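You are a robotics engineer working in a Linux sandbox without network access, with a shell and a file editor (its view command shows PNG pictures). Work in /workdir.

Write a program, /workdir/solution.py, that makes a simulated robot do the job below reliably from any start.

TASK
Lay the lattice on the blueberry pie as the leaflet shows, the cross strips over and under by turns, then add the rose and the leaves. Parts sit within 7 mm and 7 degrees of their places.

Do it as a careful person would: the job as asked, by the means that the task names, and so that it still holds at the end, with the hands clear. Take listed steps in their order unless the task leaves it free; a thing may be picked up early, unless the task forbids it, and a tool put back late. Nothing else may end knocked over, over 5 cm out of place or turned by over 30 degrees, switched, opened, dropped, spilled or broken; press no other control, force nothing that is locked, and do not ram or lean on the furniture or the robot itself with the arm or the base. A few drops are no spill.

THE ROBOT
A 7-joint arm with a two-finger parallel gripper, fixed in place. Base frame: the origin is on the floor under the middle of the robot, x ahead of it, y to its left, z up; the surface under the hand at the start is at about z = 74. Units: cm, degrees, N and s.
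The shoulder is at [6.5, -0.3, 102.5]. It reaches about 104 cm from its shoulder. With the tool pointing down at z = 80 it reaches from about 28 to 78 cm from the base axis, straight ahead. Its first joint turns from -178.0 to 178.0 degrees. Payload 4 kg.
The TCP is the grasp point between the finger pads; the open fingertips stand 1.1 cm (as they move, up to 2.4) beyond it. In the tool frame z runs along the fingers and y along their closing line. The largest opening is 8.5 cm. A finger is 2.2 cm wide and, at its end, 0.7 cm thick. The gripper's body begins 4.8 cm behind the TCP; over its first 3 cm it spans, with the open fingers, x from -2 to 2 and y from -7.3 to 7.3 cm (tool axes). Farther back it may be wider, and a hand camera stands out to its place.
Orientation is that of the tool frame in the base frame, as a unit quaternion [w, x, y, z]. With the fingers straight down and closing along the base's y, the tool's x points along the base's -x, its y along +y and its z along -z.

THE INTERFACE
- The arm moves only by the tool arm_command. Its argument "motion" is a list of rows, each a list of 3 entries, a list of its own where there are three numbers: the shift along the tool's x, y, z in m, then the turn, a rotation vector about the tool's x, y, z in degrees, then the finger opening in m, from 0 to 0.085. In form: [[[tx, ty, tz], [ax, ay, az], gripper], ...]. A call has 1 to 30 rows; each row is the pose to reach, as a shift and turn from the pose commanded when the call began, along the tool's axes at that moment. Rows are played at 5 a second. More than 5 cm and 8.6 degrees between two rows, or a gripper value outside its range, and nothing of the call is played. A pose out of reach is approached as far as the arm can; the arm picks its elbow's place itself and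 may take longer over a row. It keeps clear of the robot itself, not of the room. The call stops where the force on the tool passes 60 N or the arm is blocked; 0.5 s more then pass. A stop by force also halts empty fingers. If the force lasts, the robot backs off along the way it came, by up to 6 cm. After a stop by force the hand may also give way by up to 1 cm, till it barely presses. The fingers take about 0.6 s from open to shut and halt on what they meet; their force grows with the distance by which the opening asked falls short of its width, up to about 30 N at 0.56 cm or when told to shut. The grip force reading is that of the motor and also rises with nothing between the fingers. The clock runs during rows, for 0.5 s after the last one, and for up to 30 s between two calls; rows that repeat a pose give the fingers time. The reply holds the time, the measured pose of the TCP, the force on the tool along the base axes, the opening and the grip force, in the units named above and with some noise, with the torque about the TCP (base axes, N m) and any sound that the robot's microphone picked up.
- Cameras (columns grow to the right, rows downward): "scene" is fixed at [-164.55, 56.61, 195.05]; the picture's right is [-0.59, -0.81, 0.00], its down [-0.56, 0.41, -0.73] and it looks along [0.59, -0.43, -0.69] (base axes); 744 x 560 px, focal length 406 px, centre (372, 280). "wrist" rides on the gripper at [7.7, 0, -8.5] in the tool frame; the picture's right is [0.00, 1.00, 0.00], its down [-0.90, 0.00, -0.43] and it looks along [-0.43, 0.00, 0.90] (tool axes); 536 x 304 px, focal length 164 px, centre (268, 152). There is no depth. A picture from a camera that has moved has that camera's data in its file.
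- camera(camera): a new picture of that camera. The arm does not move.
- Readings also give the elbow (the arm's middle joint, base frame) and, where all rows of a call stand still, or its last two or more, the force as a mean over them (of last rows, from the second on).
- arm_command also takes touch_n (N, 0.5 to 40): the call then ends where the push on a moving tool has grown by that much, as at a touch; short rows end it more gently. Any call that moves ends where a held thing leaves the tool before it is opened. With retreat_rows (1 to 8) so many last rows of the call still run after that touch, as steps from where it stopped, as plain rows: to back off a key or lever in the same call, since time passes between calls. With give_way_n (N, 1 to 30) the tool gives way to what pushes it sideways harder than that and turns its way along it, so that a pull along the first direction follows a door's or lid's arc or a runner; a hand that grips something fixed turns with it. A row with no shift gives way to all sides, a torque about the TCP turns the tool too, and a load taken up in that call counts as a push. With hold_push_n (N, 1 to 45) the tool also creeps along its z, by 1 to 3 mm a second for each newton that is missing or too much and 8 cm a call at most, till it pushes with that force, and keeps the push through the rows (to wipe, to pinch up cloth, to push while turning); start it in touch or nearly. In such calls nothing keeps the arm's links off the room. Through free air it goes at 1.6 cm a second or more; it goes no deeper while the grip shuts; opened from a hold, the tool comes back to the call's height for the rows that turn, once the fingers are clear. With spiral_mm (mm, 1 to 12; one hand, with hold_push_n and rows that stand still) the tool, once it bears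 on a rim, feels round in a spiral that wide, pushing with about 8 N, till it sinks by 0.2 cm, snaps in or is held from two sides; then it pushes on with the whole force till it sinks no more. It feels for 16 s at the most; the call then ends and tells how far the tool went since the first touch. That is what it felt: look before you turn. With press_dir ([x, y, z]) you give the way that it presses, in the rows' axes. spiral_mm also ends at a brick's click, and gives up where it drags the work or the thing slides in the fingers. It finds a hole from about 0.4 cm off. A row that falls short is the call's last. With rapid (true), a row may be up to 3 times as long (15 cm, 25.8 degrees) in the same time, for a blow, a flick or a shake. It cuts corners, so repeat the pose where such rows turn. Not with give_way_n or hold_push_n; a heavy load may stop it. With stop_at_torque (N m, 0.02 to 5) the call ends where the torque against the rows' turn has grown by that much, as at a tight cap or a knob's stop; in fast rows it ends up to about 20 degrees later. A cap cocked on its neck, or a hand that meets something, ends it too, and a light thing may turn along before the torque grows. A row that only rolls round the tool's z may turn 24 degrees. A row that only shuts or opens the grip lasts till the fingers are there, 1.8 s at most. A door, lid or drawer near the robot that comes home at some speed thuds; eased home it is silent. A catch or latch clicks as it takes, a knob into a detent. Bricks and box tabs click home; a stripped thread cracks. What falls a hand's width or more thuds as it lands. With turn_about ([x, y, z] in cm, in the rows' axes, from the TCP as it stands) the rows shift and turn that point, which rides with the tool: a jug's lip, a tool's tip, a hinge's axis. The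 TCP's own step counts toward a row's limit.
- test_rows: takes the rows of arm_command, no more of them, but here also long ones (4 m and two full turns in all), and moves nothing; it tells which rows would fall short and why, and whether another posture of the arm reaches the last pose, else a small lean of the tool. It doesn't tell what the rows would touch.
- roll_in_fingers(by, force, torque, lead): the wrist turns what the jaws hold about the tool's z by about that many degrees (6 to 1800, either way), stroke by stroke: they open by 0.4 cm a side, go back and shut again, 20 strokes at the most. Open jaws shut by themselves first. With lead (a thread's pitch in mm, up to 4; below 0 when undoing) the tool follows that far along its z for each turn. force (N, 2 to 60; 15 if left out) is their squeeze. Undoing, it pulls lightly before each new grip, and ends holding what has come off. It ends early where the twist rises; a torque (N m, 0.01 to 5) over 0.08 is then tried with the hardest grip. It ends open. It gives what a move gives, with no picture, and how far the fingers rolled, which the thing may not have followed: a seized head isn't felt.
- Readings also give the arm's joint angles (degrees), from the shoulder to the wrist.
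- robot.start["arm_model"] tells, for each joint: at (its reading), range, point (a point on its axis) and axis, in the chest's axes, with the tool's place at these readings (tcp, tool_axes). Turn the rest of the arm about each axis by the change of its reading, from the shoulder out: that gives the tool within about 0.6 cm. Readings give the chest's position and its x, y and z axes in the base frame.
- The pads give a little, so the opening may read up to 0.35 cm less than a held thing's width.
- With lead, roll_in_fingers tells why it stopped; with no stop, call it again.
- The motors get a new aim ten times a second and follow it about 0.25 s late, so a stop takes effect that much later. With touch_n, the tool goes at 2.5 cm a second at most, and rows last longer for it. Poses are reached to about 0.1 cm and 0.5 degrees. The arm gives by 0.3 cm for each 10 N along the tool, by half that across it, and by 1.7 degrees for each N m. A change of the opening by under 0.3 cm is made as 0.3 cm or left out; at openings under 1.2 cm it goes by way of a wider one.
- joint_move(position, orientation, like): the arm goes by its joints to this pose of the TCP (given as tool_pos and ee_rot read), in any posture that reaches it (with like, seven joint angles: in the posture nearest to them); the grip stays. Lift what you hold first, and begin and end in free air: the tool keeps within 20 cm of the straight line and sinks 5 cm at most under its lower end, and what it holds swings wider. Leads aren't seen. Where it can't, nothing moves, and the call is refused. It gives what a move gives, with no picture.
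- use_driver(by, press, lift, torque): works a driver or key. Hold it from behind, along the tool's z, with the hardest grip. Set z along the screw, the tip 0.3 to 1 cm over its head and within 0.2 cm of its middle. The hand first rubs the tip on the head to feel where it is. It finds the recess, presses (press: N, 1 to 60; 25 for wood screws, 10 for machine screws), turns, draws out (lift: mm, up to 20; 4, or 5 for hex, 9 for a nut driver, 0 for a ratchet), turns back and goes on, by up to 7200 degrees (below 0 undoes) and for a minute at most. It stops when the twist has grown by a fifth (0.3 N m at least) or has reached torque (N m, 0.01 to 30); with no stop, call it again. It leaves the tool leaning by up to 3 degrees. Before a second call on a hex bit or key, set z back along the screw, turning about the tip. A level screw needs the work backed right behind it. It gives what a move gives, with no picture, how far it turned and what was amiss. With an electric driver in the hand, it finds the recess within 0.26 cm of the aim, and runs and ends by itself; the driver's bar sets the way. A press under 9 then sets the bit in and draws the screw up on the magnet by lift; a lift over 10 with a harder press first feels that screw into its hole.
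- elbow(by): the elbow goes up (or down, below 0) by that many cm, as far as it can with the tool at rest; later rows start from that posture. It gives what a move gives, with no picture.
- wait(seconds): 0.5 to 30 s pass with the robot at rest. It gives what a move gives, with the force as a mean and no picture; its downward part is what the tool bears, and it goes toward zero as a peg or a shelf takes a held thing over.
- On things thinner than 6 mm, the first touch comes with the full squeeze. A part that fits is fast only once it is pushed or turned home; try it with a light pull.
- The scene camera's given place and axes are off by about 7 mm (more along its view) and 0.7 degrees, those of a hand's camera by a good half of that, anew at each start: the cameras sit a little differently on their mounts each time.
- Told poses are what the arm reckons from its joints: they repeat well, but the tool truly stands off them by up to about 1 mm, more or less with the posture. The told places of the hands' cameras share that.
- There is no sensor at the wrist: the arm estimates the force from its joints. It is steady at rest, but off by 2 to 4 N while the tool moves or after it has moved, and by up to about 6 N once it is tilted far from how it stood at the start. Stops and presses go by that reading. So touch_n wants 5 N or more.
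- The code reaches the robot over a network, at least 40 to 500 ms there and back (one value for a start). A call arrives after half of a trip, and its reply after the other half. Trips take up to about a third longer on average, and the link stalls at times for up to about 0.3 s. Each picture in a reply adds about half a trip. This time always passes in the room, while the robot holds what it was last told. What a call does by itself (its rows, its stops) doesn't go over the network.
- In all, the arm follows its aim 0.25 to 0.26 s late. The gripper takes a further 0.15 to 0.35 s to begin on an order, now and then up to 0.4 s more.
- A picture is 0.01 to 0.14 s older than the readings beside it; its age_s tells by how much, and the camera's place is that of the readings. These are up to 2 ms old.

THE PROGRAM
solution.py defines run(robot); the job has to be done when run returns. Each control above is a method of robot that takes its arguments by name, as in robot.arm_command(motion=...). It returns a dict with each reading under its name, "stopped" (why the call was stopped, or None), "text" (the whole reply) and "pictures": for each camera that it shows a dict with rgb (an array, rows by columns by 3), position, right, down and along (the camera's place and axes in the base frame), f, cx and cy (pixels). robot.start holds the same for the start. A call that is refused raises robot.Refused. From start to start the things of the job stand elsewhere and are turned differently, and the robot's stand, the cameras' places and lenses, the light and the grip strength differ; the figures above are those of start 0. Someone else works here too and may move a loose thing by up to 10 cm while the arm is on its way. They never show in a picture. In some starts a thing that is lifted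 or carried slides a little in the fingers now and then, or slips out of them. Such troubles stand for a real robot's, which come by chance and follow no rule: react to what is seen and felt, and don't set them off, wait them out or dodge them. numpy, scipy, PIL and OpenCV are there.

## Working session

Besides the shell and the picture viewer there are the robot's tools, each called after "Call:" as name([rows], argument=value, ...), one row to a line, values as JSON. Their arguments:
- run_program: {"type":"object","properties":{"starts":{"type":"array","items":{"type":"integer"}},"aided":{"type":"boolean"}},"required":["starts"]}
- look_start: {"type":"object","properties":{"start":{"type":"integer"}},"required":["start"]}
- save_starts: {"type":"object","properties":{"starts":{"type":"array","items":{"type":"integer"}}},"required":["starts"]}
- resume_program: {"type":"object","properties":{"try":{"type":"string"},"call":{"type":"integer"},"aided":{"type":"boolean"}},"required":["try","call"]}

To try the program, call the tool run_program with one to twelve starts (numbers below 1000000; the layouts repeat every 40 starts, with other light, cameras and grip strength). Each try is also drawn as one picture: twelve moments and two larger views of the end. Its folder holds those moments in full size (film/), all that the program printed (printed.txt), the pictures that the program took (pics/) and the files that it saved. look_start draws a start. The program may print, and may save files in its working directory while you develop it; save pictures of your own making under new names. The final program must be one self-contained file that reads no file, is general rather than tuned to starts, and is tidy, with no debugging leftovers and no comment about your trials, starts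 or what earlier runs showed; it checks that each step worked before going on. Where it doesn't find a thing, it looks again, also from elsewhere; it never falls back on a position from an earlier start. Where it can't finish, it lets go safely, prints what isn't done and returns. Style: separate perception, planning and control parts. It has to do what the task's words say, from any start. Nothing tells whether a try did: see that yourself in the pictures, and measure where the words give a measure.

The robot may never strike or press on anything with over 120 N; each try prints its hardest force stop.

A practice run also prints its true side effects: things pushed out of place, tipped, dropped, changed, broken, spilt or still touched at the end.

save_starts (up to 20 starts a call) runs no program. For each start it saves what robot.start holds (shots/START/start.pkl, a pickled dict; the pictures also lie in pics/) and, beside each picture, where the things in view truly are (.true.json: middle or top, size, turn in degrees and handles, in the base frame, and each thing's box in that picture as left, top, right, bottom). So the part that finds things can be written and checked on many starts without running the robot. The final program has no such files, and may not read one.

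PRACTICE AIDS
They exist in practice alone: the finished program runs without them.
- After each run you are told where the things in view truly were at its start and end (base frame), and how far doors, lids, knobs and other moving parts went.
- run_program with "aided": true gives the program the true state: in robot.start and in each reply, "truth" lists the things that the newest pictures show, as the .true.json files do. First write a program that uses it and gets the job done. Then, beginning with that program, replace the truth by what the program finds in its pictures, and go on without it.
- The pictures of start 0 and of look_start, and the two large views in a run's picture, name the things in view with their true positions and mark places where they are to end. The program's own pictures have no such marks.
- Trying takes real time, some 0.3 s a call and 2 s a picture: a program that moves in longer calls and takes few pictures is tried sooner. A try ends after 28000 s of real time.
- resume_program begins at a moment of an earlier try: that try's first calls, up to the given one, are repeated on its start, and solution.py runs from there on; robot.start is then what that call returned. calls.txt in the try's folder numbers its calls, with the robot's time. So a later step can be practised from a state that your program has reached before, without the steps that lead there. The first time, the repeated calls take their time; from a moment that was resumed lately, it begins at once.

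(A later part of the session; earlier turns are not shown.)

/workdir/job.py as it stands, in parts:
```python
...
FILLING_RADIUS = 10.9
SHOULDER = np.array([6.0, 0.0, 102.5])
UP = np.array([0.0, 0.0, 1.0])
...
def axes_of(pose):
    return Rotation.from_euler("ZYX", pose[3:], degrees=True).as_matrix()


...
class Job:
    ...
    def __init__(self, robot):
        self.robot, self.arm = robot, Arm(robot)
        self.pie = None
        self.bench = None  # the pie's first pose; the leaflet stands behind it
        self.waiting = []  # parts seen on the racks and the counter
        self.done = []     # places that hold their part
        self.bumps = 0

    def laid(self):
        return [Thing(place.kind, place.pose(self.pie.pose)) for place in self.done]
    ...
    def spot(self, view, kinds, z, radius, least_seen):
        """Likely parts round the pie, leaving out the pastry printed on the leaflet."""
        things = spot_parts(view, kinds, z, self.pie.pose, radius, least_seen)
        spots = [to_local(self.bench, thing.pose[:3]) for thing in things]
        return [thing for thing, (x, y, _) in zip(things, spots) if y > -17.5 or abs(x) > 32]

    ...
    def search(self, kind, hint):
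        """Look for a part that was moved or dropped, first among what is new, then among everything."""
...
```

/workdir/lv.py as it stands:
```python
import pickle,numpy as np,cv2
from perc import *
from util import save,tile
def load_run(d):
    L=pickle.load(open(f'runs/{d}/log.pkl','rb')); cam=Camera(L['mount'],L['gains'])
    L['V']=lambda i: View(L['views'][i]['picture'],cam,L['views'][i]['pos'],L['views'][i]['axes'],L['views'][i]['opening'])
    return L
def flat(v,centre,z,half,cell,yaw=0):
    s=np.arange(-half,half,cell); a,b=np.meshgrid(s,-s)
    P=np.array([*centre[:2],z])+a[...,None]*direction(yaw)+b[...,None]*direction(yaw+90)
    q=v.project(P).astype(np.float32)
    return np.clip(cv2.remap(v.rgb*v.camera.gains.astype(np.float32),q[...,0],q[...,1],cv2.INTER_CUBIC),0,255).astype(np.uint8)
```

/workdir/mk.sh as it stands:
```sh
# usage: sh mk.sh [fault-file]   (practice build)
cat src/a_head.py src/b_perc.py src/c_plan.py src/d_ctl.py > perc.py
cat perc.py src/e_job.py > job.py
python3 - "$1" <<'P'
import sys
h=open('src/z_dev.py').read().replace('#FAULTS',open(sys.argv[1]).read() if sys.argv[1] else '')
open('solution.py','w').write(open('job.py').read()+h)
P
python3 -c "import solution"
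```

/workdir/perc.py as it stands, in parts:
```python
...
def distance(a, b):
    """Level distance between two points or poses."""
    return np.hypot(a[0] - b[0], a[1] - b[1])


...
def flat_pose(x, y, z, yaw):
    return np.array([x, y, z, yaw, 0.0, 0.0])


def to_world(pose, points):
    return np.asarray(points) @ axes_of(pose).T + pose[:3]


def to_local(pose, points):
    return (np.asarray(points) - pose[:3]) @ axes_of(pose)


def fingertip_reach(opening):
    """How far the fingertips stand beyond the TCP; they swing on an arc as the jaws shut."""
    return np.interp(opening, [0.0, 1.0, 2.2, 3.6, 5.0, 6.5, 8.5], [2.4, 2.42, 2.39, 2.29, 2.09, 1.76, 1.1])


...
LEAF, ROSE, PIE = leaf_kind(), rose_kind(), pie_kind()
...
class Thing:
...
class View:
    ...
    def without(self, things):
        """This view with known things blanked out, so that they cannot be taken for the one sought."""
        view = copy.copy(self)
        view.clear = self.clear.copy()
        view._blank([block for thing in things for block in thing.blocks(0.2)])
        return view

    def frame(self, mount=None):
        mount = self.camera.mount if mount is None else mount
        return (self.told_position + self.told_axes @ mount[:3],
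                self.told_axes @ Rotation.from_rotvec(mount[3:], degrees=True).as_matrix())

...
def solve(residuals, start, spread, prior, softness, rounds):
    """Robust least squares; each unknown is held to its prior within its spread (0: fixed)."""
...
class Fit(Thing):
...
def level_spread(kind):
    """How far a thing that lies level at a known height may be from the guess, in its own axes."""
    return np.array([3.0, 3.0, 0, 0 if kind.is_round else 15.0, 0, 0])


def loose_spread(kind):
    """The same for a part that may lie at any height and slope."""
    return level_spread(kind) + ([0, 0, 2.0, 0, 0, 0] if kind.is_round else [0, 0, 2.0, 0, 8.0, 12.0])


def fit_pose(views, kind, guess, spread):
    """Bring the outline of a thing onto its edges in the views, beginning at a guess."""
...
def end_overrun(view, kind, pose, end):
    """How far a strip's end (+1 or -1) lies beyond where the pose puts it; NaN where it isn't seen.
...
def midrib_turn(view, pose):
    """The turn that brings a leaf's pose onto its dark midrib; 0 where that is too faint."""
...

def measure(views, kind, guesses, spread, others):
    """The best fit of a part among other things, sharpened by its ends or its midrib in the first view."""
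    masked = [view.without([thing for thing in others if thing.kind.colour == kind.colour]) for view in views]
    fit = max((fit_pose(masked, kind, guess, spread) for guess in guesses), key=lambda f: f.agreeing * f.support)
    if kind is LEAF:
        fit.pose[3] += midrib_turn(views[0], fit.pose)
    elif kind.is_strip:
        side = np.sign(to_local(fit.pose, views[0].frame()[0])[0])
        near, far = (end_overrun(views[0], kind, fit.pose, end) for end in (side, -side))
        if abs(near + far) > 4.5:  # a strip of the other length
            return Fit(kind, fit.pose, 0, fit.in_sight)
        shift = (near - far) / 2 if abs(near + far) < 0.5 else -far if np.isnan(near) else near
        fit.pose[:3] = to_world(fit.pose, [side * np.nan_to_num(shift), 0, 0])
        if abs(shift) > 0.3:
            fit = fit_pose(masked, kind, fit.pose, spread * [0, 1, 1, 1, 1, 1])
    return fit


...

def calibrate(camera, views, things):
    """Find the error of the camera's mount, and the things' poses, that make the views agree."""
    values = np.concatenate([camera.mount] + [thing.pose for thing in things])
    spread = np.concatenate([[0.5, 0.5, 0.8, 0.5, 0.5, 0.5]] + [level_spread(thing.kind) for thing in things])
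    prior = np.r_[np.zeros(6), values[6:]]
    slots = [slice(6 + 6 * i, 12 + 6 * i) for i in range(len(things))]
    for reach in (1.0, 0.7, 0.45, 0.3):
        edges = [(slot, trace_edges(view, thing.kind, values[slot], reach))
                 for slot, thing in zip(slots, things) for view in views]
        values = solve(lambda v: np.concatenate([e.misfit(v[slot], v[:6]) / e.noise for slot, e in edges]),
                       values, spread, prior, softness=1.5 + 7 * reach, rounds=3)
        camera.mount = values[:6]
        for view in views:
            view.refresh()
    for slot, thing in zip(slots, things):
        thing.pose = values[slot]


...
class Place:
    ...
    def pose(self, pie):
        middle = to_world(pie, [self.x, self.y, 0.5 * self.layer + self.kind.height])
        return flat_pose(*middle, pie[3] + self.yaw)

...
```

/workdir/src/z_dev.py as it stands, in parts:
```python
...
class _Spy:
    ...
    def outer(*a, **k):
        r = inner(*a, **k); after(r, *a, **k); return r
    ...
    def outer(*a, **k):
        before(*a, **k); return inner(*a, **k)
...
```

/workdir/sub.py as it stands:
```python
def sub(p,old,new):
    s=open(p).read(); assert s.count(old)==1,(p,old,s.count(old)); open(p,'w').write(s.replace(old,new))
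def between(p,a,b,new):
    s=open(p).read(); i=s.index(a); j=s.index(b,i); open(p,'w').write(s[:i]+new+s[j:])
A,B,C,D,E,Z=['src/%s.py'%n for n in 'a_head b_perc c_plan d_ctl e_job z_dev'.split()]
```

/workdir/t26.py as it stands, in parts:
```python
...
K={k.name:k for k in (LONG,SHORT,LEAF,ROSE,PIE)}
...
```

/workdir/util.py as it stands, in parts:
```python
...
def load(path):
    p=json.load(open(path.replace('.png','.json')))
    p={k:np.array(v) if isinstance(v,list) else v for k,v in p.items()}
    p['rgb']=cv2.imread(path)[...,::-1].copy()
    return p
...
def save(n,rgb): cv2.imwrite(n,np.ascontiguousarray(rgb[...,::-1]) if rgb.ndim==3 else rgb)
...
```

Call:
run_program(starts=[45,42,51,57], aided=true)

```text
start 45: the program ran to its end; ended at 485 s after 359 calls; force stops 0; side effects: none; picture: runs/022_start45/film.png
truly, at the start (base frame, cm): short frozen strip middle [45.6, -30.9, 75.2], turned -2.0 degrees; long frozen strip middle [45.9, -20.9, 75.2], turned -2.0 degrees; short frozen strip middle [45.8, -25.9, 75.2], turned -2.0 degrees; short frozen strip middle [44.9, 52.7, 75.2], turned -1.0 degrees; long frozen strip middle [46.1, -15.9, 75.2], turned -2.0 degrees; long frozen strip middle [46.2, -10.9, 75.2], turned -2.0 degrees; long frozen strip middle [44.8, 42.7, 75.2], turned -1.0 degrees; short frozen strip middle [44.8, 47.7, 75.2], turned -1.0 degrees; long frozen strip middle [44.7, 37.7, 75.2], turned -1.0 degrees; long frozen strip middle [44.7, 32.7, 75.2], turned -1.0 degrees; pastry leaf middle [61.6, 50.0, 75.2], turned -91.0 degrees; pastry leaf middle [61.6, 42.6, 75.2], turned -91.0 degrees; pastry leaf middle [61.5, 35.2, 75.2], turned -91.0 degrees; pastry leaf middle [62.9, -13.9, 75.2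], turned -92.0 degrees; pastry leaf middle [62.7, -21.3, 75.2], turned -92.0 degrees; pastry leaf middle [62.5, -28.7, 75.2], turned -92.0 degrees
truly, at the end (base frame, cm): short frozen strip middle [42.7, 11.5, 79.5], turned 90.0 degrees; long frozen strip middle [51.6, 7.1, 80.0], turned 0.0 degrees; short frozen strip middle [51.5, 2.6, 79.0], turned 0.0 degrees; short frozen strip middle [60.3, 11.6, 79.5], turned 90.0 degrees; long frozen strip middle [47.1, 11.5, 79.5], turned 90.0 degrees; long frozen strip middle [51.6, 11.6, 79.5], turned 90.0 degrees; long frozen strip middle [51.6, 15.9, 80.0], turned 0.0 degrees; short frozen strip middle [51.5, 20.3, 79.0], turned 0.0 degrees; long frozen strip middle [56.0, 11.5, 79.5], turned 90.0 degrees; long frozen strip middle [51.5, 11.4, 79.0], turned 0.0 degrees; pastry leaf middle [51.6, 7.2, 80.5], turned -92.0 degrees; pastry leaf middle [51.6, 15.9, 80.5], turned -90.0 degrees; pastry leaf middle [58.1, 7.0, 80.5], turned 146.0 degrees; pastry leaf middle [45.0, 16.0, 80.5], turned -35.0 degrees; pastry leaf middle [45.0, 7.0, 80.5], turned 33.0 degrees; pastry leaf middle [58.2, 15.9, 80.5], turned 34.0 degrees
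The lattice, the rose and the leaves are in place.
exam@13 pie@19 exam@27 exam@32 pie@39 pie@53 exam@61 slid@66 exam@77 exam@85 search@90 exam@91 exam@100 | cpu 20 pics 111

start 42: the program ran to its end; ended at 545 s after 345 calls; force stops 0; side effects: none; picture: runs/022_start42/film.png
truly, at the start (base frame, cm): short frozen strip middle [44.4, -35.1, 75.2], turned 3.0 degrees; long frozen strip middle [43.9, -25.1, 75.2], turned 3.0 degrees; short frozen strip middle [44.2, -30.1, 75.2], turned 3.0 degrees; short frozen strip middle [41.4, 46.6, 75.2], turned 1.0 degrees; long frozen strip middle [43.7, -20.1, 75.2], turned 3.0 degrees; long frozen strip middle [43.5, -15.1, 75.2], turned 3.0 degrees; long frozen strip middle [41.6, 36.6, 75.2], turned 1.0 degrees; short frozen strip middle [41.5, 41.6, 75.2], turned 1.0 degrees; long frozen strip middle [41.7, 31.6, 75.2], turned 1.0 degrees; long frozen strip middle [41.8, 26.6, 75.2], turned 1.0 degrees; pastry leaf middle [58.3, 44.3, 75.2], turned -89.0 degrees; pastry leaf middle [58.4, 37.0, 75.2], turned -89.0 degrees; pastry leaf middle [58.6, 29.6, 75.2], turned -89.0 degrees; pastry leaf middle [60.4, -16.9, 75.2], turned -87.0 degrees; pastry leaf middle [60.7, -24.3, 75.2], turned -87.0 degrees; pastry leaf middle [61.1, -31.7, 75.2], turned -87.0 degrees
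truly, at the end (base frame, cm): short frozen strip middle [37.9, 6.5, 79.5], turned 89.0 degrees; long frozen strip middle [46.6, 2.0, 80.0], turned -1.0 degrees; short frozen strip middle [46.5, -2.3, 79.0], turned -1.0 degrees; short frozen strip middle [55.4, 6.3, 79.5], turned 90.0 degrees; long frozen strip middle [42.1, 6.5, 79.5], turned 90.0 degrees; long frozen strip middle [46.5, 6.4, 79.5], turned 89.0 degrees; long frozen strip middle [46.5, 10.8, 80.0], turned 0.0 degrees; short frozen strip middle [46.5, 15.3, 79.0], turned -1.0 degrees; long frozen strip middle [50.9, 6.4, 79.5], turned 90.0 degrees; long frozen strip middle [46.6, 6.5, 79.0], turned -1.0 degrees; pastry leaf middle [46.5, 2.0, 80.5], turned -90.0 degrees; pastry leaf middle [46.7, 10.8, 80.5], turned -89.0 degrees; pastry leaf middle [53.4, 10.6, 80.5], turned -146.0 degrees; pastry leaf middle [40.0, 10.9, 80.5], turned -35.0 degrees; pastry leaf middle [40.1, 2.2, 80.5], turned 33.0 degrees; pastry leaf middle [53.1, 1.9, 80.5], turned -33.0 degrees
The lattice, the rose and the leaves are in place.
search@14 exam@15 search@21 exam@22 exam@31 pie@41 exam@49 exam@54 exam@65 slid@70 exam@85 pie@91 slid@96 search@100 exam@101 | cpu 31 pics 109

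start 51: the program ran to its end; ended at 507 s after 390 calls; force stops 0; side effects: none; picture: runs/022_start51/film.png
truly, at the start (base frame, cm): short frozen strip middle [42.7, -29.1, 75.2], turned 2.0 degrees; long frozen strip middle [42.2, -19.1, 75.2], turned 2.0 degrees; short frozen strip middle [42.5, -24.1, 75.2], turned 2.0 degrees; short frozen strip middle [43.9, 52.9, 75.2], turned 0.0 degrees; long frozen strip middle [42.0, -14.1, 75.2], turned 2.0 degrees; long frozen strip middle [41.8, -9.1, 75.2], turned 2.0 degrees; long frozen strip middle [43.9, 42.9, 75.2], turned 0.0 degrees; short frozen strip middle [43.9, 47.9, 75.2], turned 0.0 degrees; long frozen strip middle [43.9, 37.9, 75.2], turned 0.0 degrees; long frozen strip middle [44.0, 32.9, 75.2], turned 0.0 degrees; pastry leaf middle [60.7, 50.4, 75.2], turned -90.0 degrees; pastry leaf middle [60.7, 43.0, 75.2], turned -90.0 degrees; pastry leaf middle [60.8, 35.6, 75.2], turned -90.0 degrees; pastry leaf middle [58.7, -11.0, 75.2], turned -88.0 degrees; pastry leaf middle [59.0, -18.4, 75.2], turned -88.0 degrees; pastry leaf middle [59.3, -25.8, 75.2], turned -88.0 degrees
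truly, at the end (base frame, cm): short frozen strip middle [55.3, 11.5, 79.5], turned 90.0 degrees; long frozen strip middle [46.5, 7.1, 80.0], turned 0.0 degrees; short frozen strip middle [46.6, 2.6, 79.0], turned 0.0 degrees; short frozen strip middle [37.7, 11.4, 79.5], turned 90.0 degrees; long frozen strip middle [51.0, 11.5, 79.5], turned 90.0 degrees; long frozen strip middle [46.6, 11.5, 79.0], turned 0.0 degrees; long frozen strip middle [46.5, 15.9, 80.0], turned 0.0 degrees; short frozen strip middle [46.5, 20.3, 79.0], turned 0.0 degrees; long frozen strip middle [42.1, 11.5, 79.5], turned 90.0 degrees; long frozen strip middle [46.6, 11.4, 79.5], turned 90.0 degrees; pastry leaf middle [46.6, 7.0, 80.5], turned -90.0 degrees; pastry leaf middle [46.6, 15.9, 80.5], turned -89.0 degrees; pastry leaf middle [53.2, 7.0, 80.5], turned 145.0 degrees; pastry leaf middle [40.0, 15.9, 80.5], turned -35.0 degrees; pastry leaf middle [40.1, 7.1, 80.5], turned 33.0 degrees; pastry leaf middle [53.2, 15.9, 80.5], turned 33.0 degrees
The lattice, the rose and the leaves are in place.
pie@7 pie@13 slid@18 pie@27 exam@32 lost@34 exam@36 lost@38 exam@40 lost@42 exam@44 stop lost@46 exam@48 lost@50 exam@52 slid@58 pie@63 exam@71 exam@79 slid@84 search@88 exam@89 pie@96 exam@104 pie@110 slid@115 slid@119 | cpu 22 pics 125

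start 57: the program ran to its end; ended at 519 s after 304 calls; force stops 0; side effects: none; picture: runs/022_start57/film.png
truly, at the start (base frame, cm): short frozen strip middle [63.8, 12.8, 75.2], turned 46.0 degrees; long frozen strip middle [56.6, 19.7, 75.2], turned 46.0 degrees; short frozen strip middle [60.2, 16.3, 75.2], turned 46.0 degrees; short frozen strip middle [2.2, 67.1, 75.2], turned 47.0 degrees; long frozen strip middle [52.9, 23.2, 75.2], turned 46.0 degrees; long frozen strip middle [49.3, 26.6, 75.2], turned 46.0 degrees; long frozen strip middle [9.5, 60.3, 75.2], turned 47.0 degrees; short frozen strip middle [5.9, 63.7, 75.2], turned 47.0 degrees; long frozen strip middle [13.2, 57.0, 75.2], turned 47.0 degrees; long frozen strip middle [16.9, 53.6, 75.2], turned 47.0 degrees; pastry leaf middle [15.5, 77.7, 75.2], turned -43.0 degrees; pastry leaf middle [20.9, 72.7, 75.2], turned -43.0 degrees; pastry leaf middle [26.4, 67.7, 75.2], turned -43.0 degrees; pastry leaf middle [62.8, 37.0, 75.2], turned -44.0 degrees; pastry leaf middle [68.1, 31.9, 75.2], turned -44.0 degrees; pastry rose middle [29.8, 26.0, 74.7], turned -66.0 degrees
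truly, at the end (base frame, cm): short frozen strip middle [29.2, 38.4, 79.5], turned 135.0 degrees; long frozen strip middle [38.4, 41.4, 80.0], turned 45.0 degrees; short frozen strip middle [41.6, 38.4, 79.0], turned 45.0 degrees; short frozen strip middle [41.4, 50.9, 79.5], turned 135.0 degrees; long frozen strip middle [32.2, 41.5, 79.5], turned 135.0 degrees; long frozen strip middle [35.4, 44.6, 79.5], turned 135.0 degrees; long frozen strip middle [32.3, 47.7, 80.0], turned 45.0 degrees; short frozen strip middle [29.1, 50.8, 79.0], turned 45.0 degrees; long frozen strip middle [38.5, 47.7, 79.5], turned 135.0 degrees; long frozen strip middle [35.4, 44.7, 79.0], turned 45.0 degrees; pastry leaf middle [38.4, 41.6, 80.5], turned -46.0 degrees; pastry leaf middle [32.2, 47.7, 80.5], turned -44.0 degrees; pastry leaf middle [36.9, 52.4, 80.5], turned -101.0 degrees; pastry leaf middle [27.5, 43.1, 80.5], turned 12.0 degrees; pastry leaf middle [33.7, 36.8, 80.5], turned 78.0 degrees; pastry leaf middle [43.1, 46.1, 80.5], turned 11.0 degrees
The lattice, the rose and the leaves are in place.
slid@10 pie@15 exam@23 search@28 exam@29 pie@40 exam@52 pie@62 slid@75 pie@80 slid@89 | cpu 24 pics 95
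```

```bash
cd /workdir && awk '/^==/{if(b~/LOST/)printf "%s",b; b=""} {b=b $0 "\n"}' runs/022_start51/log.txt | grep -v EXAMINE | cut -c1-135; python3 - <<'E'
import pickle,numpy as np,glob
from lv import *
for d in sorted(glob.glob('runs/022_*')):
    print(d,np.percentile(pickle.load(open(d+'/log.pkl','rb'))['dev'],[50,99,100],axis=0).round(2).T.tolist())
L=load_run('022_start51')
ims=[np.clip(L['V'](i).rgb,0,255).astype(np.uint8) for i in (32,34,38,46)]
cv2.imwrite('v/p51.png',np.vstack([np.hstack(ims[:2]),np.hstack(ims[2:])])[...,::-1])
E
```

```text
== cross strip long strip 0 4.4 call 90 t 135.4
   locate #31 [37.97 37.79 75.50 0.36 0.00 0.00] sup 0.80/154 true 5.93 0.07 0.00 -0.4 t0
   examine #32,33 [37.83 37.77 75.43 0.31 -0.29 4.94] sup 0.79/313 true 6.07 0.10 0.03 -0.3 t0
   grasp tilt -0 twist -50 stretch 49.6 depth 0.80 open 3.8 pinch 2.11
   hand #34 LOST | exp true -5.90 0.06 -6.86 -0.4 t0 f0.1
   locate #35 [37.71 37.53 75.43 0.60 -0.29 0.00] sup 0.69/190 true 6.09 0.11 0.04 -0.6 t0
   examine #36,37 [37.88 37.52 75.53 0.59 0.17 5.24] sup 0.78/317 true 5.92 0.12 -0.02 -0.6 t0
   grasp tilt 0 twist -49 stretch 49.6 depth 0.80 open 3.8 pinch 2.11
   hand #38 LOST | exp true -5.92 0.00 -0.21 -0.6 t2 f1.1
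   locate #39 [37.87 37.49 75.53 0.58 0.17 0.00] sup 0.71/190 true 5.73 0.05 -0.01 -0.6 t0
   examine #40,41 [37.89 37.48 75.49 0.60 0.20 5.73] sup 0.78/314 true 5.71 0.06 0.02 -0.6 t0
   grasp tilt 0 twist -49 stretch 49.6 depth 0.80 open 3.8 pinch 2.11
   hand #42 LOST | exp true -5.13 -0.17 -6.89 0.4 t0 f0.1
   locate #43 [37.86 37.49 75.49 1.03 0.20 0.00] sup 0.77/190 true 5.14 0.11 0.03 -0.0 t0
   examine #44,45 [37.93 37.49 75.51 1.04 0.22 5.13] sup 0.83/315 true 5.07 0.12 -0.00 -0.0 t0
   grasp tilt 0 twist -49 stretch 49.6 depth 0.80 open 3.8 pinch 2.11
   STOP call 134 stopped in row 5: the force on the tool changed by as much as was asked; the commanded pos [37.9, 37.52, 77.23]
   hand #46 LOST | exp true -5.00 -0.21 -6.90 -0.0 t0 f0.1
   locate #47 [37.90 37.63 75.51 0.73 0.22 0.00] sup 0.74/190 true 5.00 0.11 0.00 0.3 t0
   examine #48,49 [37.78 37.59 75.45 0.73 0.12 6.02] sup 0.82/314 true 5.13 0.15 0.04 0.3 t0
   grasp tilt 0 twist -49 stretch 49.6 depth 0.80 open 3.8 pinch 2.11
   hand #50 LOST | exp true -4.23 -0.17 -6.88 0.3 t0 f0.1
   locate #51 [41.98 37.67 75.44 0.95 0.12 0.00] sup 1.00/164 true 0.02 0.13 0.06 0.1 t0
   examine #52,53 [42.11 37.66 75.47 0.94 0.29 4.24] sup 1.00/315 true -0.11 0.14 0.02 0.1 t0
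   grasp tilt 0 twist -45 stretch 52.6 depth 0.80 open 3.8 pinch 2.11
   hand #54 same | exp true 0.04 -0.11 -0.02 0.1 t0 f0.2
   hand #55 same | exp true 0.01 -0.00 0.05 0.1 t0 f0.6
   locate #56 [42.07 11.36 79.80 90.44 0.00 0.00] sup 1.00/92 true 0.14 -0.03 0.00 -0.4 t0
   DONE true 0.10 0.04 0.00 -0.1 t0
runs/022_start42 [[0.06, 0.14, 0.16], [0.2, 0.5, 0.52]]
runs/022_start45 [[0.05, 0.16, 0.17], [0.2, 0.46, 0.55]]
runs/022_start51 [[0.06, 0.24, 0.3], [0.2, 0.45, 0.53]]
runs/022_start57 [[0.06, 0.14, 0.34], [0.19, 0.47, 0.48]]
```

View /workdir/v/p51.png

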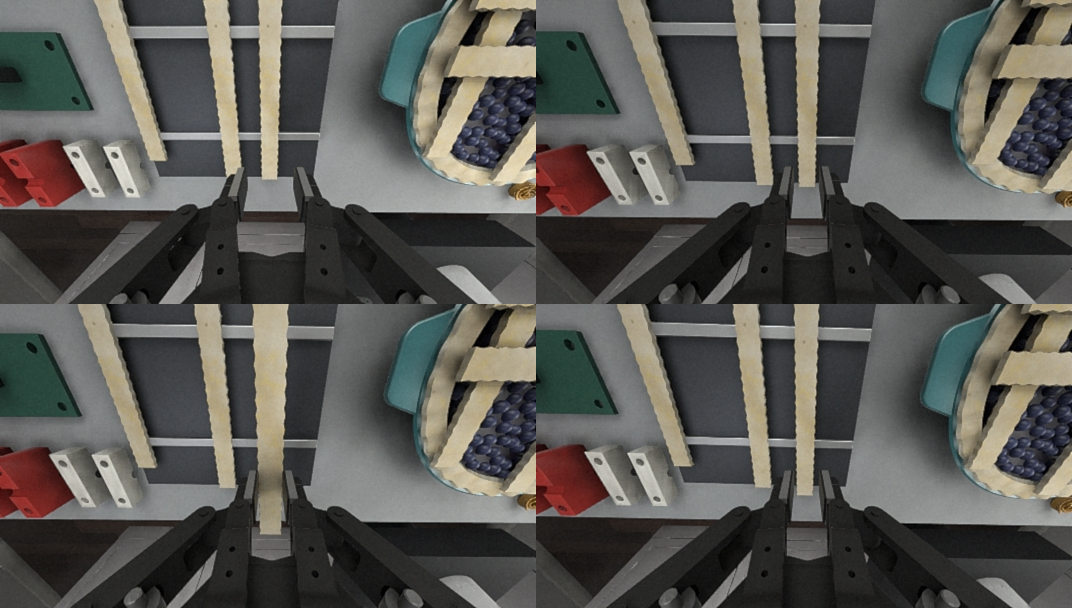

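```bash
cd /workdir && cp perc.py perc_before.py && cat > /tmp/e6.py <<'E'
from sub import *
between(B,'def measure(','def calibrate','''def best_fit(views, kind, guesses, spread):
    return max((fit_pose(views, kind, guess, spread) for guess in guesses), key=lambda fit: fit.agreeing * fit.support)


def measure(views, kind, guesses, spread, others):
    """The best fit of a part among other things, sharpened by its ends or its midrib in the first view."""
    masked = [view.without([thing for thing in others if thing.kind.colour == kind.colour]) for view in views]
    fit = best_fit(masked, kind, guesses, spread)
    if kind is LEAF:
        fit.pose[3] += midrib_turn(views[0], fit.pose)
    elif kind.is_strip:
        if spread[0] and fit.support < 0.95:  # the sides alone also fit a strip that lies far along itself
            other = best_fit(masked, kind, [slid(fit.pose, by) for by in (-10, -7, -4, 4, 7, 10)], spread)
            fit = other if other.support > fit.support + 0.04 and other.agreeing > 0.95 * fit.agreeing else fit
        side = np.sign(to_local(fit.pose, views[0].frame()[0])[0])
        near, far = (end_overrun(views[0], kind, fit.pose, end) for end in (side, -side))
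        if abs(near + far) > 4.5:  # a strip of the other length
            return Fit(kind, fit.pose, 0, fit.in_sight)
        shift = (near - far) / 2 if abs(near + far) < 0.5 else -far if np.isnan(near) else near
        fit.pose = slid(fit.pose, side * np.nan_to_num(shift))
        if abs(shift) > 0.3:
            fit = fit_pose(masked, kind, fit.pose, spread * [0, 1, 1, 1, 1, 1])
    return fit


def find_in_hand(view, kind, expected, others):
    """Pose of a part that may have slid or sagged between the pads, or None where it is gone."""
    sliding = np.array([0 if kind.is_strip else 1.5, 0.03, 0, 0, 0, 0])  # a strip's slide shows only at its ends
    slides = (0,) if kind.is_strip else (0, -0.8, 0.8, -1.5, 1.5)
    level = measure([view], kind, [slid(expected, by) for by in slides], sliding, others)
    pitches = (0, -8, 8, -16, 16) if kind.is_strip and level.support < 0.6 else (0,)
    start = level.pose if level.support > 0.3 else expected
    sagged = measure([view], kind, [start + [0, 0, 0, 0, pitch, 0] for pitch in pitches],
                     sliding + [0, 0, 0.5, 0, 4.0 * kind.is_strip, 0], others)
    if sagged.support < 0.55 or abs(sagged.pose[2] - expected[2]) > 1.2:
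        return None
    if level.support < 0.6:
        return sagged.pose
    return level.pose if distance(level.pose, expected) > 0.3 or abs(level.pose[3] - expected[3]) > 2.5 else expected


''')
sub(A,'''def fingertip_reach''','''def slid(pose, by):
    """The pose after a shift along the thing's own length."""
    return np.r_[to_world(pose, [by, 0, 0]), pose[3:]]


def fingertip_reach''')
E
python3 /tmp/e6.py && sh mk.sh && cat > t33.py <<'E'
from t26 import *
import perc_before as PB
from multiprocessing import Pool
KB={k.name:k for k in (PB.LONG,PB.SHORT,PB.LEAF,PB.ROSE,PB.PIE)}
def terr(L,i,kind,pose):
    T=[t for t in L['views'][i]['truth'] or [] if kind.name.split()[0] in t['name'] and 'leaflet' not in t['name']]
    return min([distance(t['centre'],pose) for t in T]+[99])
def one(d):
    L=load_run(d[5:]); out=[]; n=0
    for e in L['events']:
        if e[0] not in('examine','locate') or 'strip' not in e[2]: continue
        kind=K[e[2]]; views=[L['V'](i) for i in e[1]]; sp=level_spread(kind) if e[0]=='locate' else loose_spread(kind)
        f=measure(views,kind,e[4],sp,[Thing(K[n],q) for n,q in e[5]]); g=PB.measure(views,KB[e[2]],e[4],sp,[PB.Thing(KB[n],q) for n,q in e[5]]); n+=1
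        a,b=terr(L,e[1][0],kind,f.pose),terr(L,e[1][0],kind,g.pose)
        if abs(a-b)>.1 and max(f.support,g.support)>.6: out.append('%s %s %s new %.2f (%.2f) old %.2f (%.2f)'%(d[5:],e[0],e[1],a,f.support,b,g.support))
    return n,out
if __name__=='__main__':
    R=Pool(4).map(one,sorted(glob.glob('runs/01[69]_*')+glob.glob('runs/02[02]_*')))
    print(sum(r[0] for r in R)); print('\n'.join(sum([r[1] for r in R],[])))
E
time python3 t33.py
```

```text
713
019_start0 locate [36] new 0.37 (0.97) old 4.28 (1.00)
019_start16 locate [34] new 0.14 (0.66) old 1.01 (0.03)
019_start16 examine [72, 73] new 0.03 (1.00) old 1.54 (0.82)
019_start19 examine [34, 35] new 3.34 (0.78) old 0.53 (0.56)
019_start19 examine [54, 55] new 0.16 (0.92) old 3.36 (0.77)
020_start41 locate [33] new 0.09 (1.00) old 2.49 (0.75)
020_start42 locate [57] new 0.12 (0.95) old 3.92 (0.74)
020_start55 locate [33] new 0.13 (0.99) old 3.92 (0.09)
022_start42 locate [53] new 0.11 (0.99) old 3.90 (0.75)
022_start51 locate [31] new 1.93 (0.92) old 5.93 (0.80)
022_start51 examine [32, 33] new 0.10 (1.00) old 6.07 (0.79)
022_start51 locate [35] new 0.11 (1.00) old 6.09 (0.69)
022_start51 examine [36, 37] new 0.12 (1.00) old 5.92 (0.78)
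022_start51 locate [39] new 0.05 (1.00) old 5.73 (0.71)
022_start51 examine [40, 41] new 0.06 (1.00) old 5.71 (0.78)
022_start51 locate [43] new 0.12 (1.00) old 5.15 (0.77)
022_start51 examine [44, 45] new 0.12 (1.00) old 5.07 (0.83)
022_start51 locate [47] new 0.11 (1.00) old 5.00 (0.74)
022_start51 examine [48, 49] new 0.19 (1.00) old 5.13 (0.82)
real	0m46.419s
user	1m27.027s
sys	0m2.312s
```

```bash
cd /workdir && python3 - <<'E'
from sub import *
sub(E,'''        self.bumps = 0

''','''        self.bumps = 0     # on the way down to the present part

''')
sub(A,'''SHOULDER = np''','''LEAFLET_BACK = 17.5           # the leaflet begins this far behind the pie's middle
LEAFLET_HALF_WIDTH = 32.0
SHOULDER = np''')
sub(E,'if y > -17.5 or abs(x) > 32]','if y > -LEAFLET_BACK or abs(x) > LEAFLET_HALF_WIDTH]')
E
sh mk.sh; awk 'length>120{print FILENAME": "FNR}' job.py; python3 -m pyflakes job.py 2>&1 | head; wc -l job.py; sed -n '/^class Arm/,/def travel/p' job.py; sed -n '/def grasps/,/^def held_pose/p' job.py | tail -24; sed -n '/def carry/,/def laying_hand/p' job.py; grep -n -i "trial\|start [0-9]\|debug\|TODO\|earlier run" job.py
```

```text
python3.13: No module named pyflakes
1277 job.py
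class Arm:
    """Moves the hand through absolute poses and takes pictures."""

    def __init__(self, robot):
        self.robot, self.camera, self.opening = robot, Camera(), 8.5
        self._aim, self._turn = np.zeros(3), Rotation.identity()
        self._read(robot.start, trust=1.0)

    def _read(self, reply, trust):
        """Take in a reply; tells whether the hand is where it was sent.

        Rows count from the commanded pose. That is drawn toward the readings by the share given as trust, and
        all the way where the hand fell short."""
        w, x, y, z = reply["ee_rot"]
        position, rotation = np.array(reply["tool_pos"], float), Rotation.from_quat([x, y, z, w])
        self.hand = Hand.with_axes(position, rotation.as_matrix())
        self.width, self.joints = reply["gripper_width"], reply["joint angles"]
        shift, turn = position - self._aim, (rotation * self._turn.inv()).as_rotvec(degrees=True)
        there = not reply.get("stopped") and np.linalg.norm(shift) < 0.5 and np.linalg.norm(turn) < 1.5
        share = trust if there else 1.0
        self._aim, self._turn = self._aim + share * shift, Rotation.from_rotvec(share * turn, degrees=True) * self._turn
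        return there

    def unwind(self, hand):
        """Go to a pose in free air with the elbow up and the wrist in the middle of its range."""
        x, y, z, w = Rotation.from_matrix(hand.axes).as_quat()
        self._read(self.robot.joint_move(position=hand.position.tolist(), orientation=[w, x, y, z],
                                         like=[azimuth(hand.position), 25, 0, 90, 0, 65, hand.twist]), trust=1.0)

    def keep_posture(self):
        """Where the elbow or the forearm has swung far round, set it back in the free air near the robot."""
        if max(abs(self.joints[2]), abs(self.joints[4])) > 80:
            bearing = azimuth(self.hand.position)
            free = Hand(SHOULDER + 32 * direction(bearing) + 5 * UP, bearing + 180)
            self.move(self.hand.at_height(98), replace(self.hand, position=free.position))
            self.unwind(free)

    def move(self, *goals, opening=None, step=4.0, **options):
        """Pass through the goals in straight lines; tells whether the last one was reached."""
        self.opening = self.opening if opening is None else opening
        path, here = [], self.hand
        for goal in goals:
            turn = goal.twist - here.twist + wrap(azimuth(goal.position) - azimuth(here.position))
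            shift, turns = goal.position - here.position, np.array([turn, goal.tilt - here.tilt, goal.roll - here.roll])
            count = int(max(np.linalg.norm(shift) / step, np.abs(turns).sum() / 7.0) + 0.97)
            path += [Hand(here.position + k * shift, *([here.heading, here.tilt, here.roll] + k * turns))
                     for k in np.arange(1, count + 1) / max(count, 1)]
            here = goal
        path.append(here)
        return all(self._play(path[first:first + 22], options) for first in range(0, len(path), 22))

    def _play(self, path, options):
        back = self._turn.inv()
        rows = [[(back.apply(hand.position - self._aim) / 100).tolist(),
                 (back * Rotation.from_matrix(hand.axes)).as_rotvec(degrees=True).tolist(),
                 self.opening / 100] for hand in path]
        reply = self.robot.arm_command(motion=rows, **options)
        self._aim, self._turn = path[-1].position, Rotation.from_matrix(path[-1].axes)
        return self._read(reply, trust=0.3)

    def travel(self, goal, height=TRAVEL_Z, opening=None):
    Parts hold best at their middle and with the fingertips past their underside. Far and very near ones
    need a leaning hand."""
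    kind, options = part.kind, []
    depth = max(0.8, kind.height - 0.25)
    yaws = azimuth(part.pose) + np.arange(0, 360, 15) if kind.is_round else (part.pose[3], part.pose[3] + 180)
    leans = sorted(range(-60, 16, 3), key=abs)
    skews = (0, -8, 8, -15, 15) if kind is LEAF else (0,)
    for yaw, skew, offset in itertools.product(yaws, skews, offsets):
        pose = flat_pose(*part.pose[:3], yaw) if kind.is_round else facing(part.pose, yaw)
        hands = (pinching_hand(kind, pose, skew, lean, offset, depth) for lean in leans)
        hand = next((hand for hand in hands if hand.at_arms_length() and hover(kind, hand).at_arms_length()), None)
        if hand is None or not hand.in_reach():
            continue
        pinch = kind.width - (0.1 if kind.is_round else 0.09) + kind.width * (1 - np.cos(np.radians(skew)))
        for play in (APPROACH, 0.8, 0.45):
            rise = hand.lack_of_room((pinch, kind.width + play), obstacles, floor_under(part), margin=play / 4)
            if depth - rise > 0.25:
                cost = (abs(hand.tilt) + 2.5 * abs(skew) + 0.05 * abs(hand.twist) + 80 * abs(offset) / kind.length
                        + 30 * rise + 3 / play)
                options.append((cost, Grasp(hand.shifted(rise * UP), kind.width + play, pinch, depth - rise)))
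    return [grasp for _, grasp in sorted(options, key=lambda option: option[0])]


def held_pose(kind, pose, hand):
    def carry(self, place, part):
        """Bring the gripped part down onto its place, unless it is lost on the way."""
        arm, kind = self.arm, part.kind
        held = held_pose(kind, part.pose, arm.hand)
        droop = kind.length / 2 * abs(np.sin(np.radians(part.pose[4])))
        height = max(self.laying_hand(place, held).position[2], arm.hand.position[2]) + CARRY + droop
        if distance(part.pose, place.pose(self.pie.pose)) > 4:
            held = self.check_hold(arm.look(arm.hand.at_height(height), height), kind, held)
            if held is None:
                return part
        for _ in range(4):
            hand = self.laying_hand(place, held)
            # Drawn back a little, a strip shows its end against the counter.
            view = arm.look(hand.shifted(CARRY * UP - 2.5 * kind.is_strip * direction(hand.heading)), height)
            if self.pie_stays(view, [Thing(kind, arm.hand.pose_in_world(held))]):
                break
        else:
            raise Trouble("the pie does not stand still")
        held = self.check_hold(view, kind, held)
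        if held is not None:
            arm.lower(self.laying_hand(place, held))
        return Thing(kind, place.pose(self.pie.pose))

    def laying_hand(self, place, held):
```

```bash
cd /workdir && cat src/f_leaflet.py; ls -t v | head -80 | tr '\n' ' '; ls pics | head
```

```text
def _leaflet(r, j):
    pie = j.bench
    j.arm.move(j.arm.hand.at_height(96))
    j.arm.unwind(Hand(to_world(pie, [-15, -10, 17]), pie[3] - 90, 40))
    j.arm.move(Hand(to_world(pie, [-15, -17, 7.5]), pie[3] - 90, 40)); j.arm.look(); print('leaflet view', len(_LOG['views']) - 1)
    j.arm.move(Hand(to_world(pie, [-15, -5, 20]), pie[3] - 90, 30))
    j.arm.unwind(overview(pie))
_wrap(Job, 'review', _leaflet)
p51.png p45.png stuck.png fp.png far.png f015.png a.png b.png c.png s.png w00.png s0.png w1.png w0.png 
```

```bash
cd /workdir && grep -l "leaflet view" runs/*/log.txt | head; python3 - <<'E'
from lv import *
import glob,re
for f in sorted(glob.glob('runs/*/log.txt')):
    m=re.search(r'leaflet view (\d+)',open(f).read())
    if m:
        L=load_run(f.split('/')[1]); v=L['V'](int(m.group(1)))
        im=cv2.resize(np.clip(v.rgb,0,255).astype(np.uint8),None,fx=2.6,fy=2.6,interpolation=cv2.INTER_CUBIC)
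        cv2.imwrite('v/leaflet.png',im[...,::-1]); print(f); break
E
```

```text
runs/014_start1/log.txt
runs/014_start10/log.txt
runs/014_start14/log.txt
runs/014_start16/log.txt
runs/014_start6/log.txt
runs/014_start1/log.txt
```

View /workdir/v/leaflet.png

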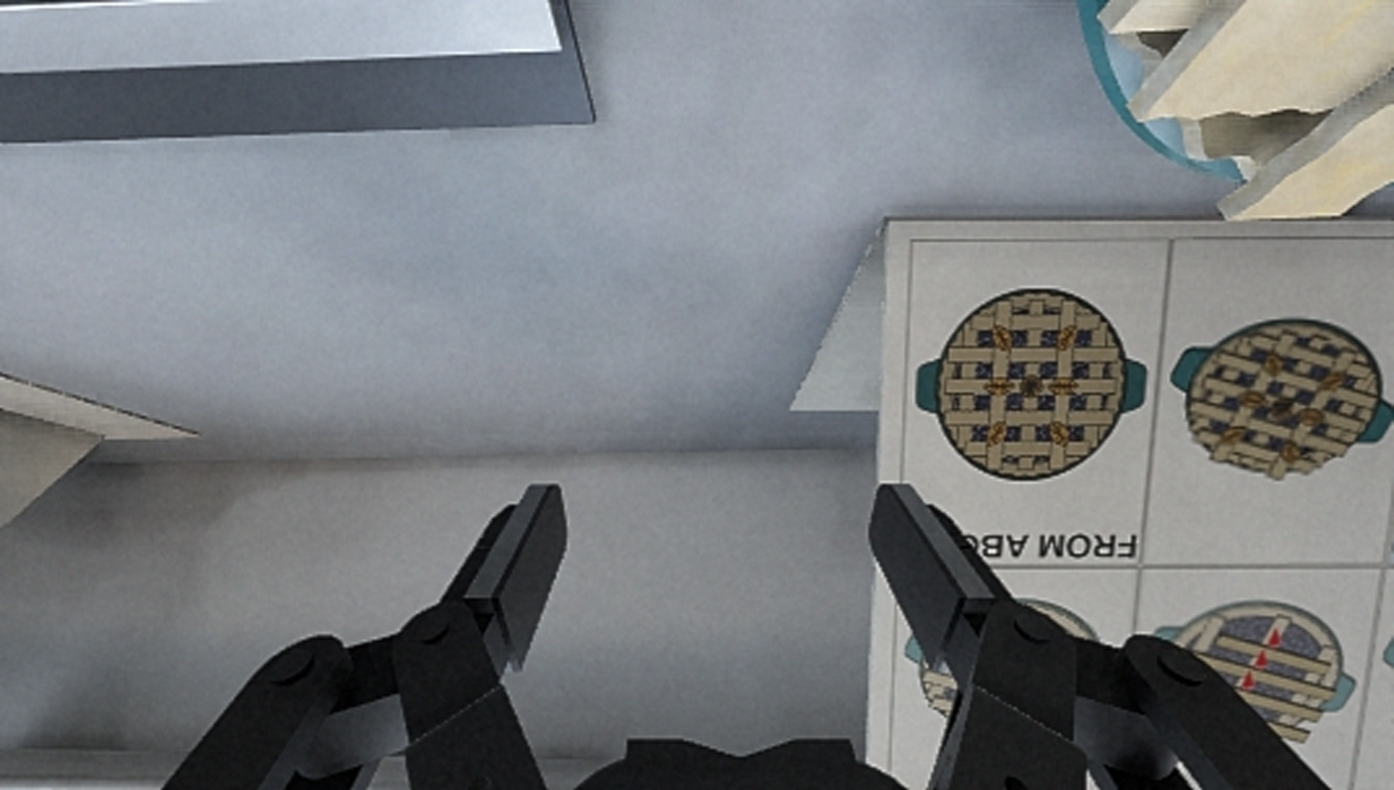

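```bash
cd /workdir && python3 - <<'E'
from lv import *
import glob,re
ims=[]
for f in sorted(glob.glob('runs/014*/log.txt')):
    m=re.search(r'leaflet view (\d+)',open(f).read())
    L=load_run(f.split('/')[1]); v=L['V'](int(m.group(1)))
    ims.append(np.clip(v.rgb*v.camera.gains,0,255).astype(np.float32))
S=9
def up(im,box): 
    x0,y0,x1,y1=box; return cv2.resize(im[y0:y1,x0:x1],None,fx=S,fy=S,interpolation=cv2.INTER_LANCZOS4)
ref=up(ims[0],(350,105,445,192)); acc=[ref]
g=lambda a: cv2.GaussianBlur(a.mean(2),(0,0),2)
sift=cv2.SIFT_create()
k0,d0=sift.detectAndCompute(np.clip(g(ref),0,255).astype(np.uint8),None)
for im in ims[1:]:
    big=up(im,(300,60,500,240)); k,d=sift.detectAndCompute(np.clip(g(big),0,255).astype(np.uint8),None)
    M=[a for a,b in cv2.BFMatcher().knnMatch(d0,d,k=2) if a.distance<.75*b.distance]
    H,inl=cv2.findHomography(np.float32([k0[a.queryIdx].pt for a in M]),np.float32([k[a.trainIdx].pt for a in M]),cv2.RANSAC,5)
    try:
        cc,H=cv2.findTransformECC(g(ref),g(big),H.astype(np.float32),cv2.MOTION_HOMOGRAPHY,(3,100,1e-6),None,5); print(cc)
        acc.append(cv2.warpPerspective(big,H,ref.shape[1::-1],flags=cv2.INTER_CUBIC|cv2.WARP_INVERSE_MAP))
    except Exception as e: print('fail')
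m=np.mean(acc,0); m=m+2.0*(m-cv2.GaussianBlur(m,(0,0),7))
cv2.imwrite('v/leaflet.png',np.clip(m*1.25,0,255).astype(np.uint8)[...,::-1])
E
```

```text
fail
0.791430035945262
0.7272966993789354
0.8324716309604685
```

View /workdir/v/leaflet.png

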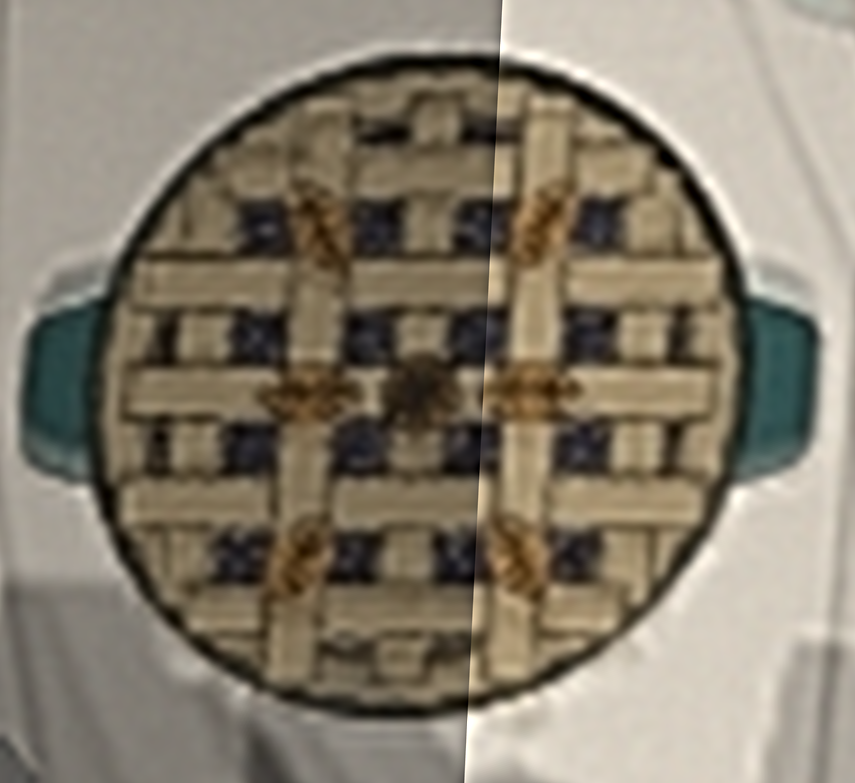

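```bash
cd /workdir && python3 - <<'E'
from lv import *
import json,glob
L=load_run('014_start6'); print(L['pie'])
seen=set()
for v in L['views']:
    for t in v['truth'] or []:
        if ('leaflet' in t['name'] or 'pie' in t['name']) and (t['name'],tuple(t['centre'])) not in seen: seen.add((t['name'],tuple(t['centre']))); print(t, to_local(L['pie'],t['centre']).round(1))
# triangulate the FROM ABOVE panel from the last view and the survey views
v=L['V'](len(L['views'])-1); print(to_local(L['pie'],v.frame()[0]).round(1))
ims=[np.clip(L['V'](i).rgb,0,255).astype(np.uint8) for i in (0,len(L['views'])-1)]
cv2.imwrite('v/a.png',np.hstack(ims)[...,::-1])
E
```

```text
[46.52444777  1.50129803 78.8        90.26934835  0.          0.        ]
{'name': 'blueberry pie', 'centre': [46.5, 1.5, 76.4], 'size': [31.6, 26.2, 4.8], 'yaw': -90.0, 'tilt': 0, 'foot_top_z': [74.0, 78.8]} [-0.   0.  -2.4]
{'name': 'pie leaflet', 'centre': [79.7, 3.5, 87.3], 'size': [42.0, 19.3, 26.5], 'yaw': -95.0, 'tilt': 0, 'foot_top_z': [74.0, 100.5]} [  1.8 -33.2   8.5]
[-14.8  -5.2   8.9]
```

View /workdir/v/a.png

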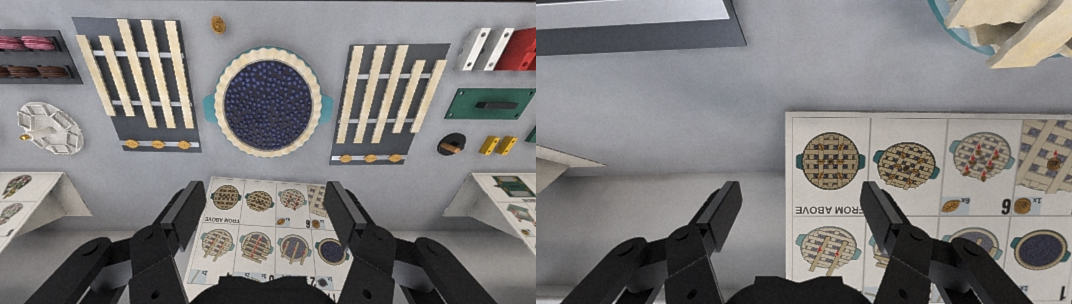

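```bash
cd /workdir && python3 - <<'E'
from lv import *
L=load_run('014_start6')
def ray(v,px):
    p,a=v.frame(); d=a@np.r_[(np.array(px)-v.centre)/v.focal,1]; return p,d/np.linalg.norm(d)
def tri(rs):
    A=sum(np.eye(3)-np.outer(d,d) for p,d in rs); b=sum((np.eye(3)-np.outer(d,d))@p for p,d in rs); return np.linalg.solve(A,b)
v0,v1=L['V'](0),L['V'](len(L['views'])-1)
lf=flat_pose(79.7,3.5,74,-95)
for n,a,b in (('above',(227,195),(831-536,160)),('finished',(258,200),(906-536,165)),('six',(292,200),(981-536,157)),('corner',(210,177),(785-536,111)),('four',(219,243),(829-536,252))):
    P=tri([ray(v0,a),ray(v1,b)]); print(n,P.round(1),to_local(lf,P).round(1))
E
```

```text
above [ 71.9 -10.8  79.7] [14.9 -6.5  5.7]
finished [72.9 -1.1 80.4] [ 5.2 -6.4  6.4]
six [73.8  9.4 79.3] [-5.3 -6.4  5.3]
corner [ 69.2 -17.   73.9] [21.3 -8.7 -0.1]
four [ 78.1 -11.1  90.8] [14.7 -0.3 16.8]
```

```bash
cd /workdir && cat job.py > solution.py && cat >> solution.py <<'E'

def run(robot):
    from PIL import Image
    lf=flat_pose(79.7,3.5,74,-95); R=axes_of(lf)
    z=np.array([0,.966,-.259]); x=np.array([-1.,0,0]); A=R@np.c_[x,np.cross(z,x),z]
    tcp=to_world(lf,[23.6,-3,6.1]); q=Rotation.from_matrix(A).as_quat()
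    robot.arm_command(motion=[[[0,0,0],[0,0,0],0.0]])
    r=robot.joint_move(position=(tcp-10*A[:,2]+22*UP).tolist(),orientation=[q[3],*q[:3]])
    def go(p,n,**k):
        nonlocal r
        d=(p-np.array(r['tool_pos']))@A/100
        r=robot.arm_command(motion=[[(d*(i+1)/n).tolist(),[0,0,0],0.0] for i in range(n)],**k); print(r['tool_pos'],r['stopped'])
    go(tcp-10*A[:,2],8,touch_n=8)
    for i,(b,dx) in enumerate(((3,0),(1,0),(0,0),(-.7,0),(-1.4,0),(-1.4,.13))):
        go(tcp-b*A[:,2]+dx*UP,5,touch_n=8)
        Image.fromarray(np.asarray(robot.camera(camera='wrist')['pictures']['wrist']['rgb']).astype(np.uint8)).save(f'close{i}.png')
    go(tcp-10*A[:,2],5)
E
```

```text
(no output)
```

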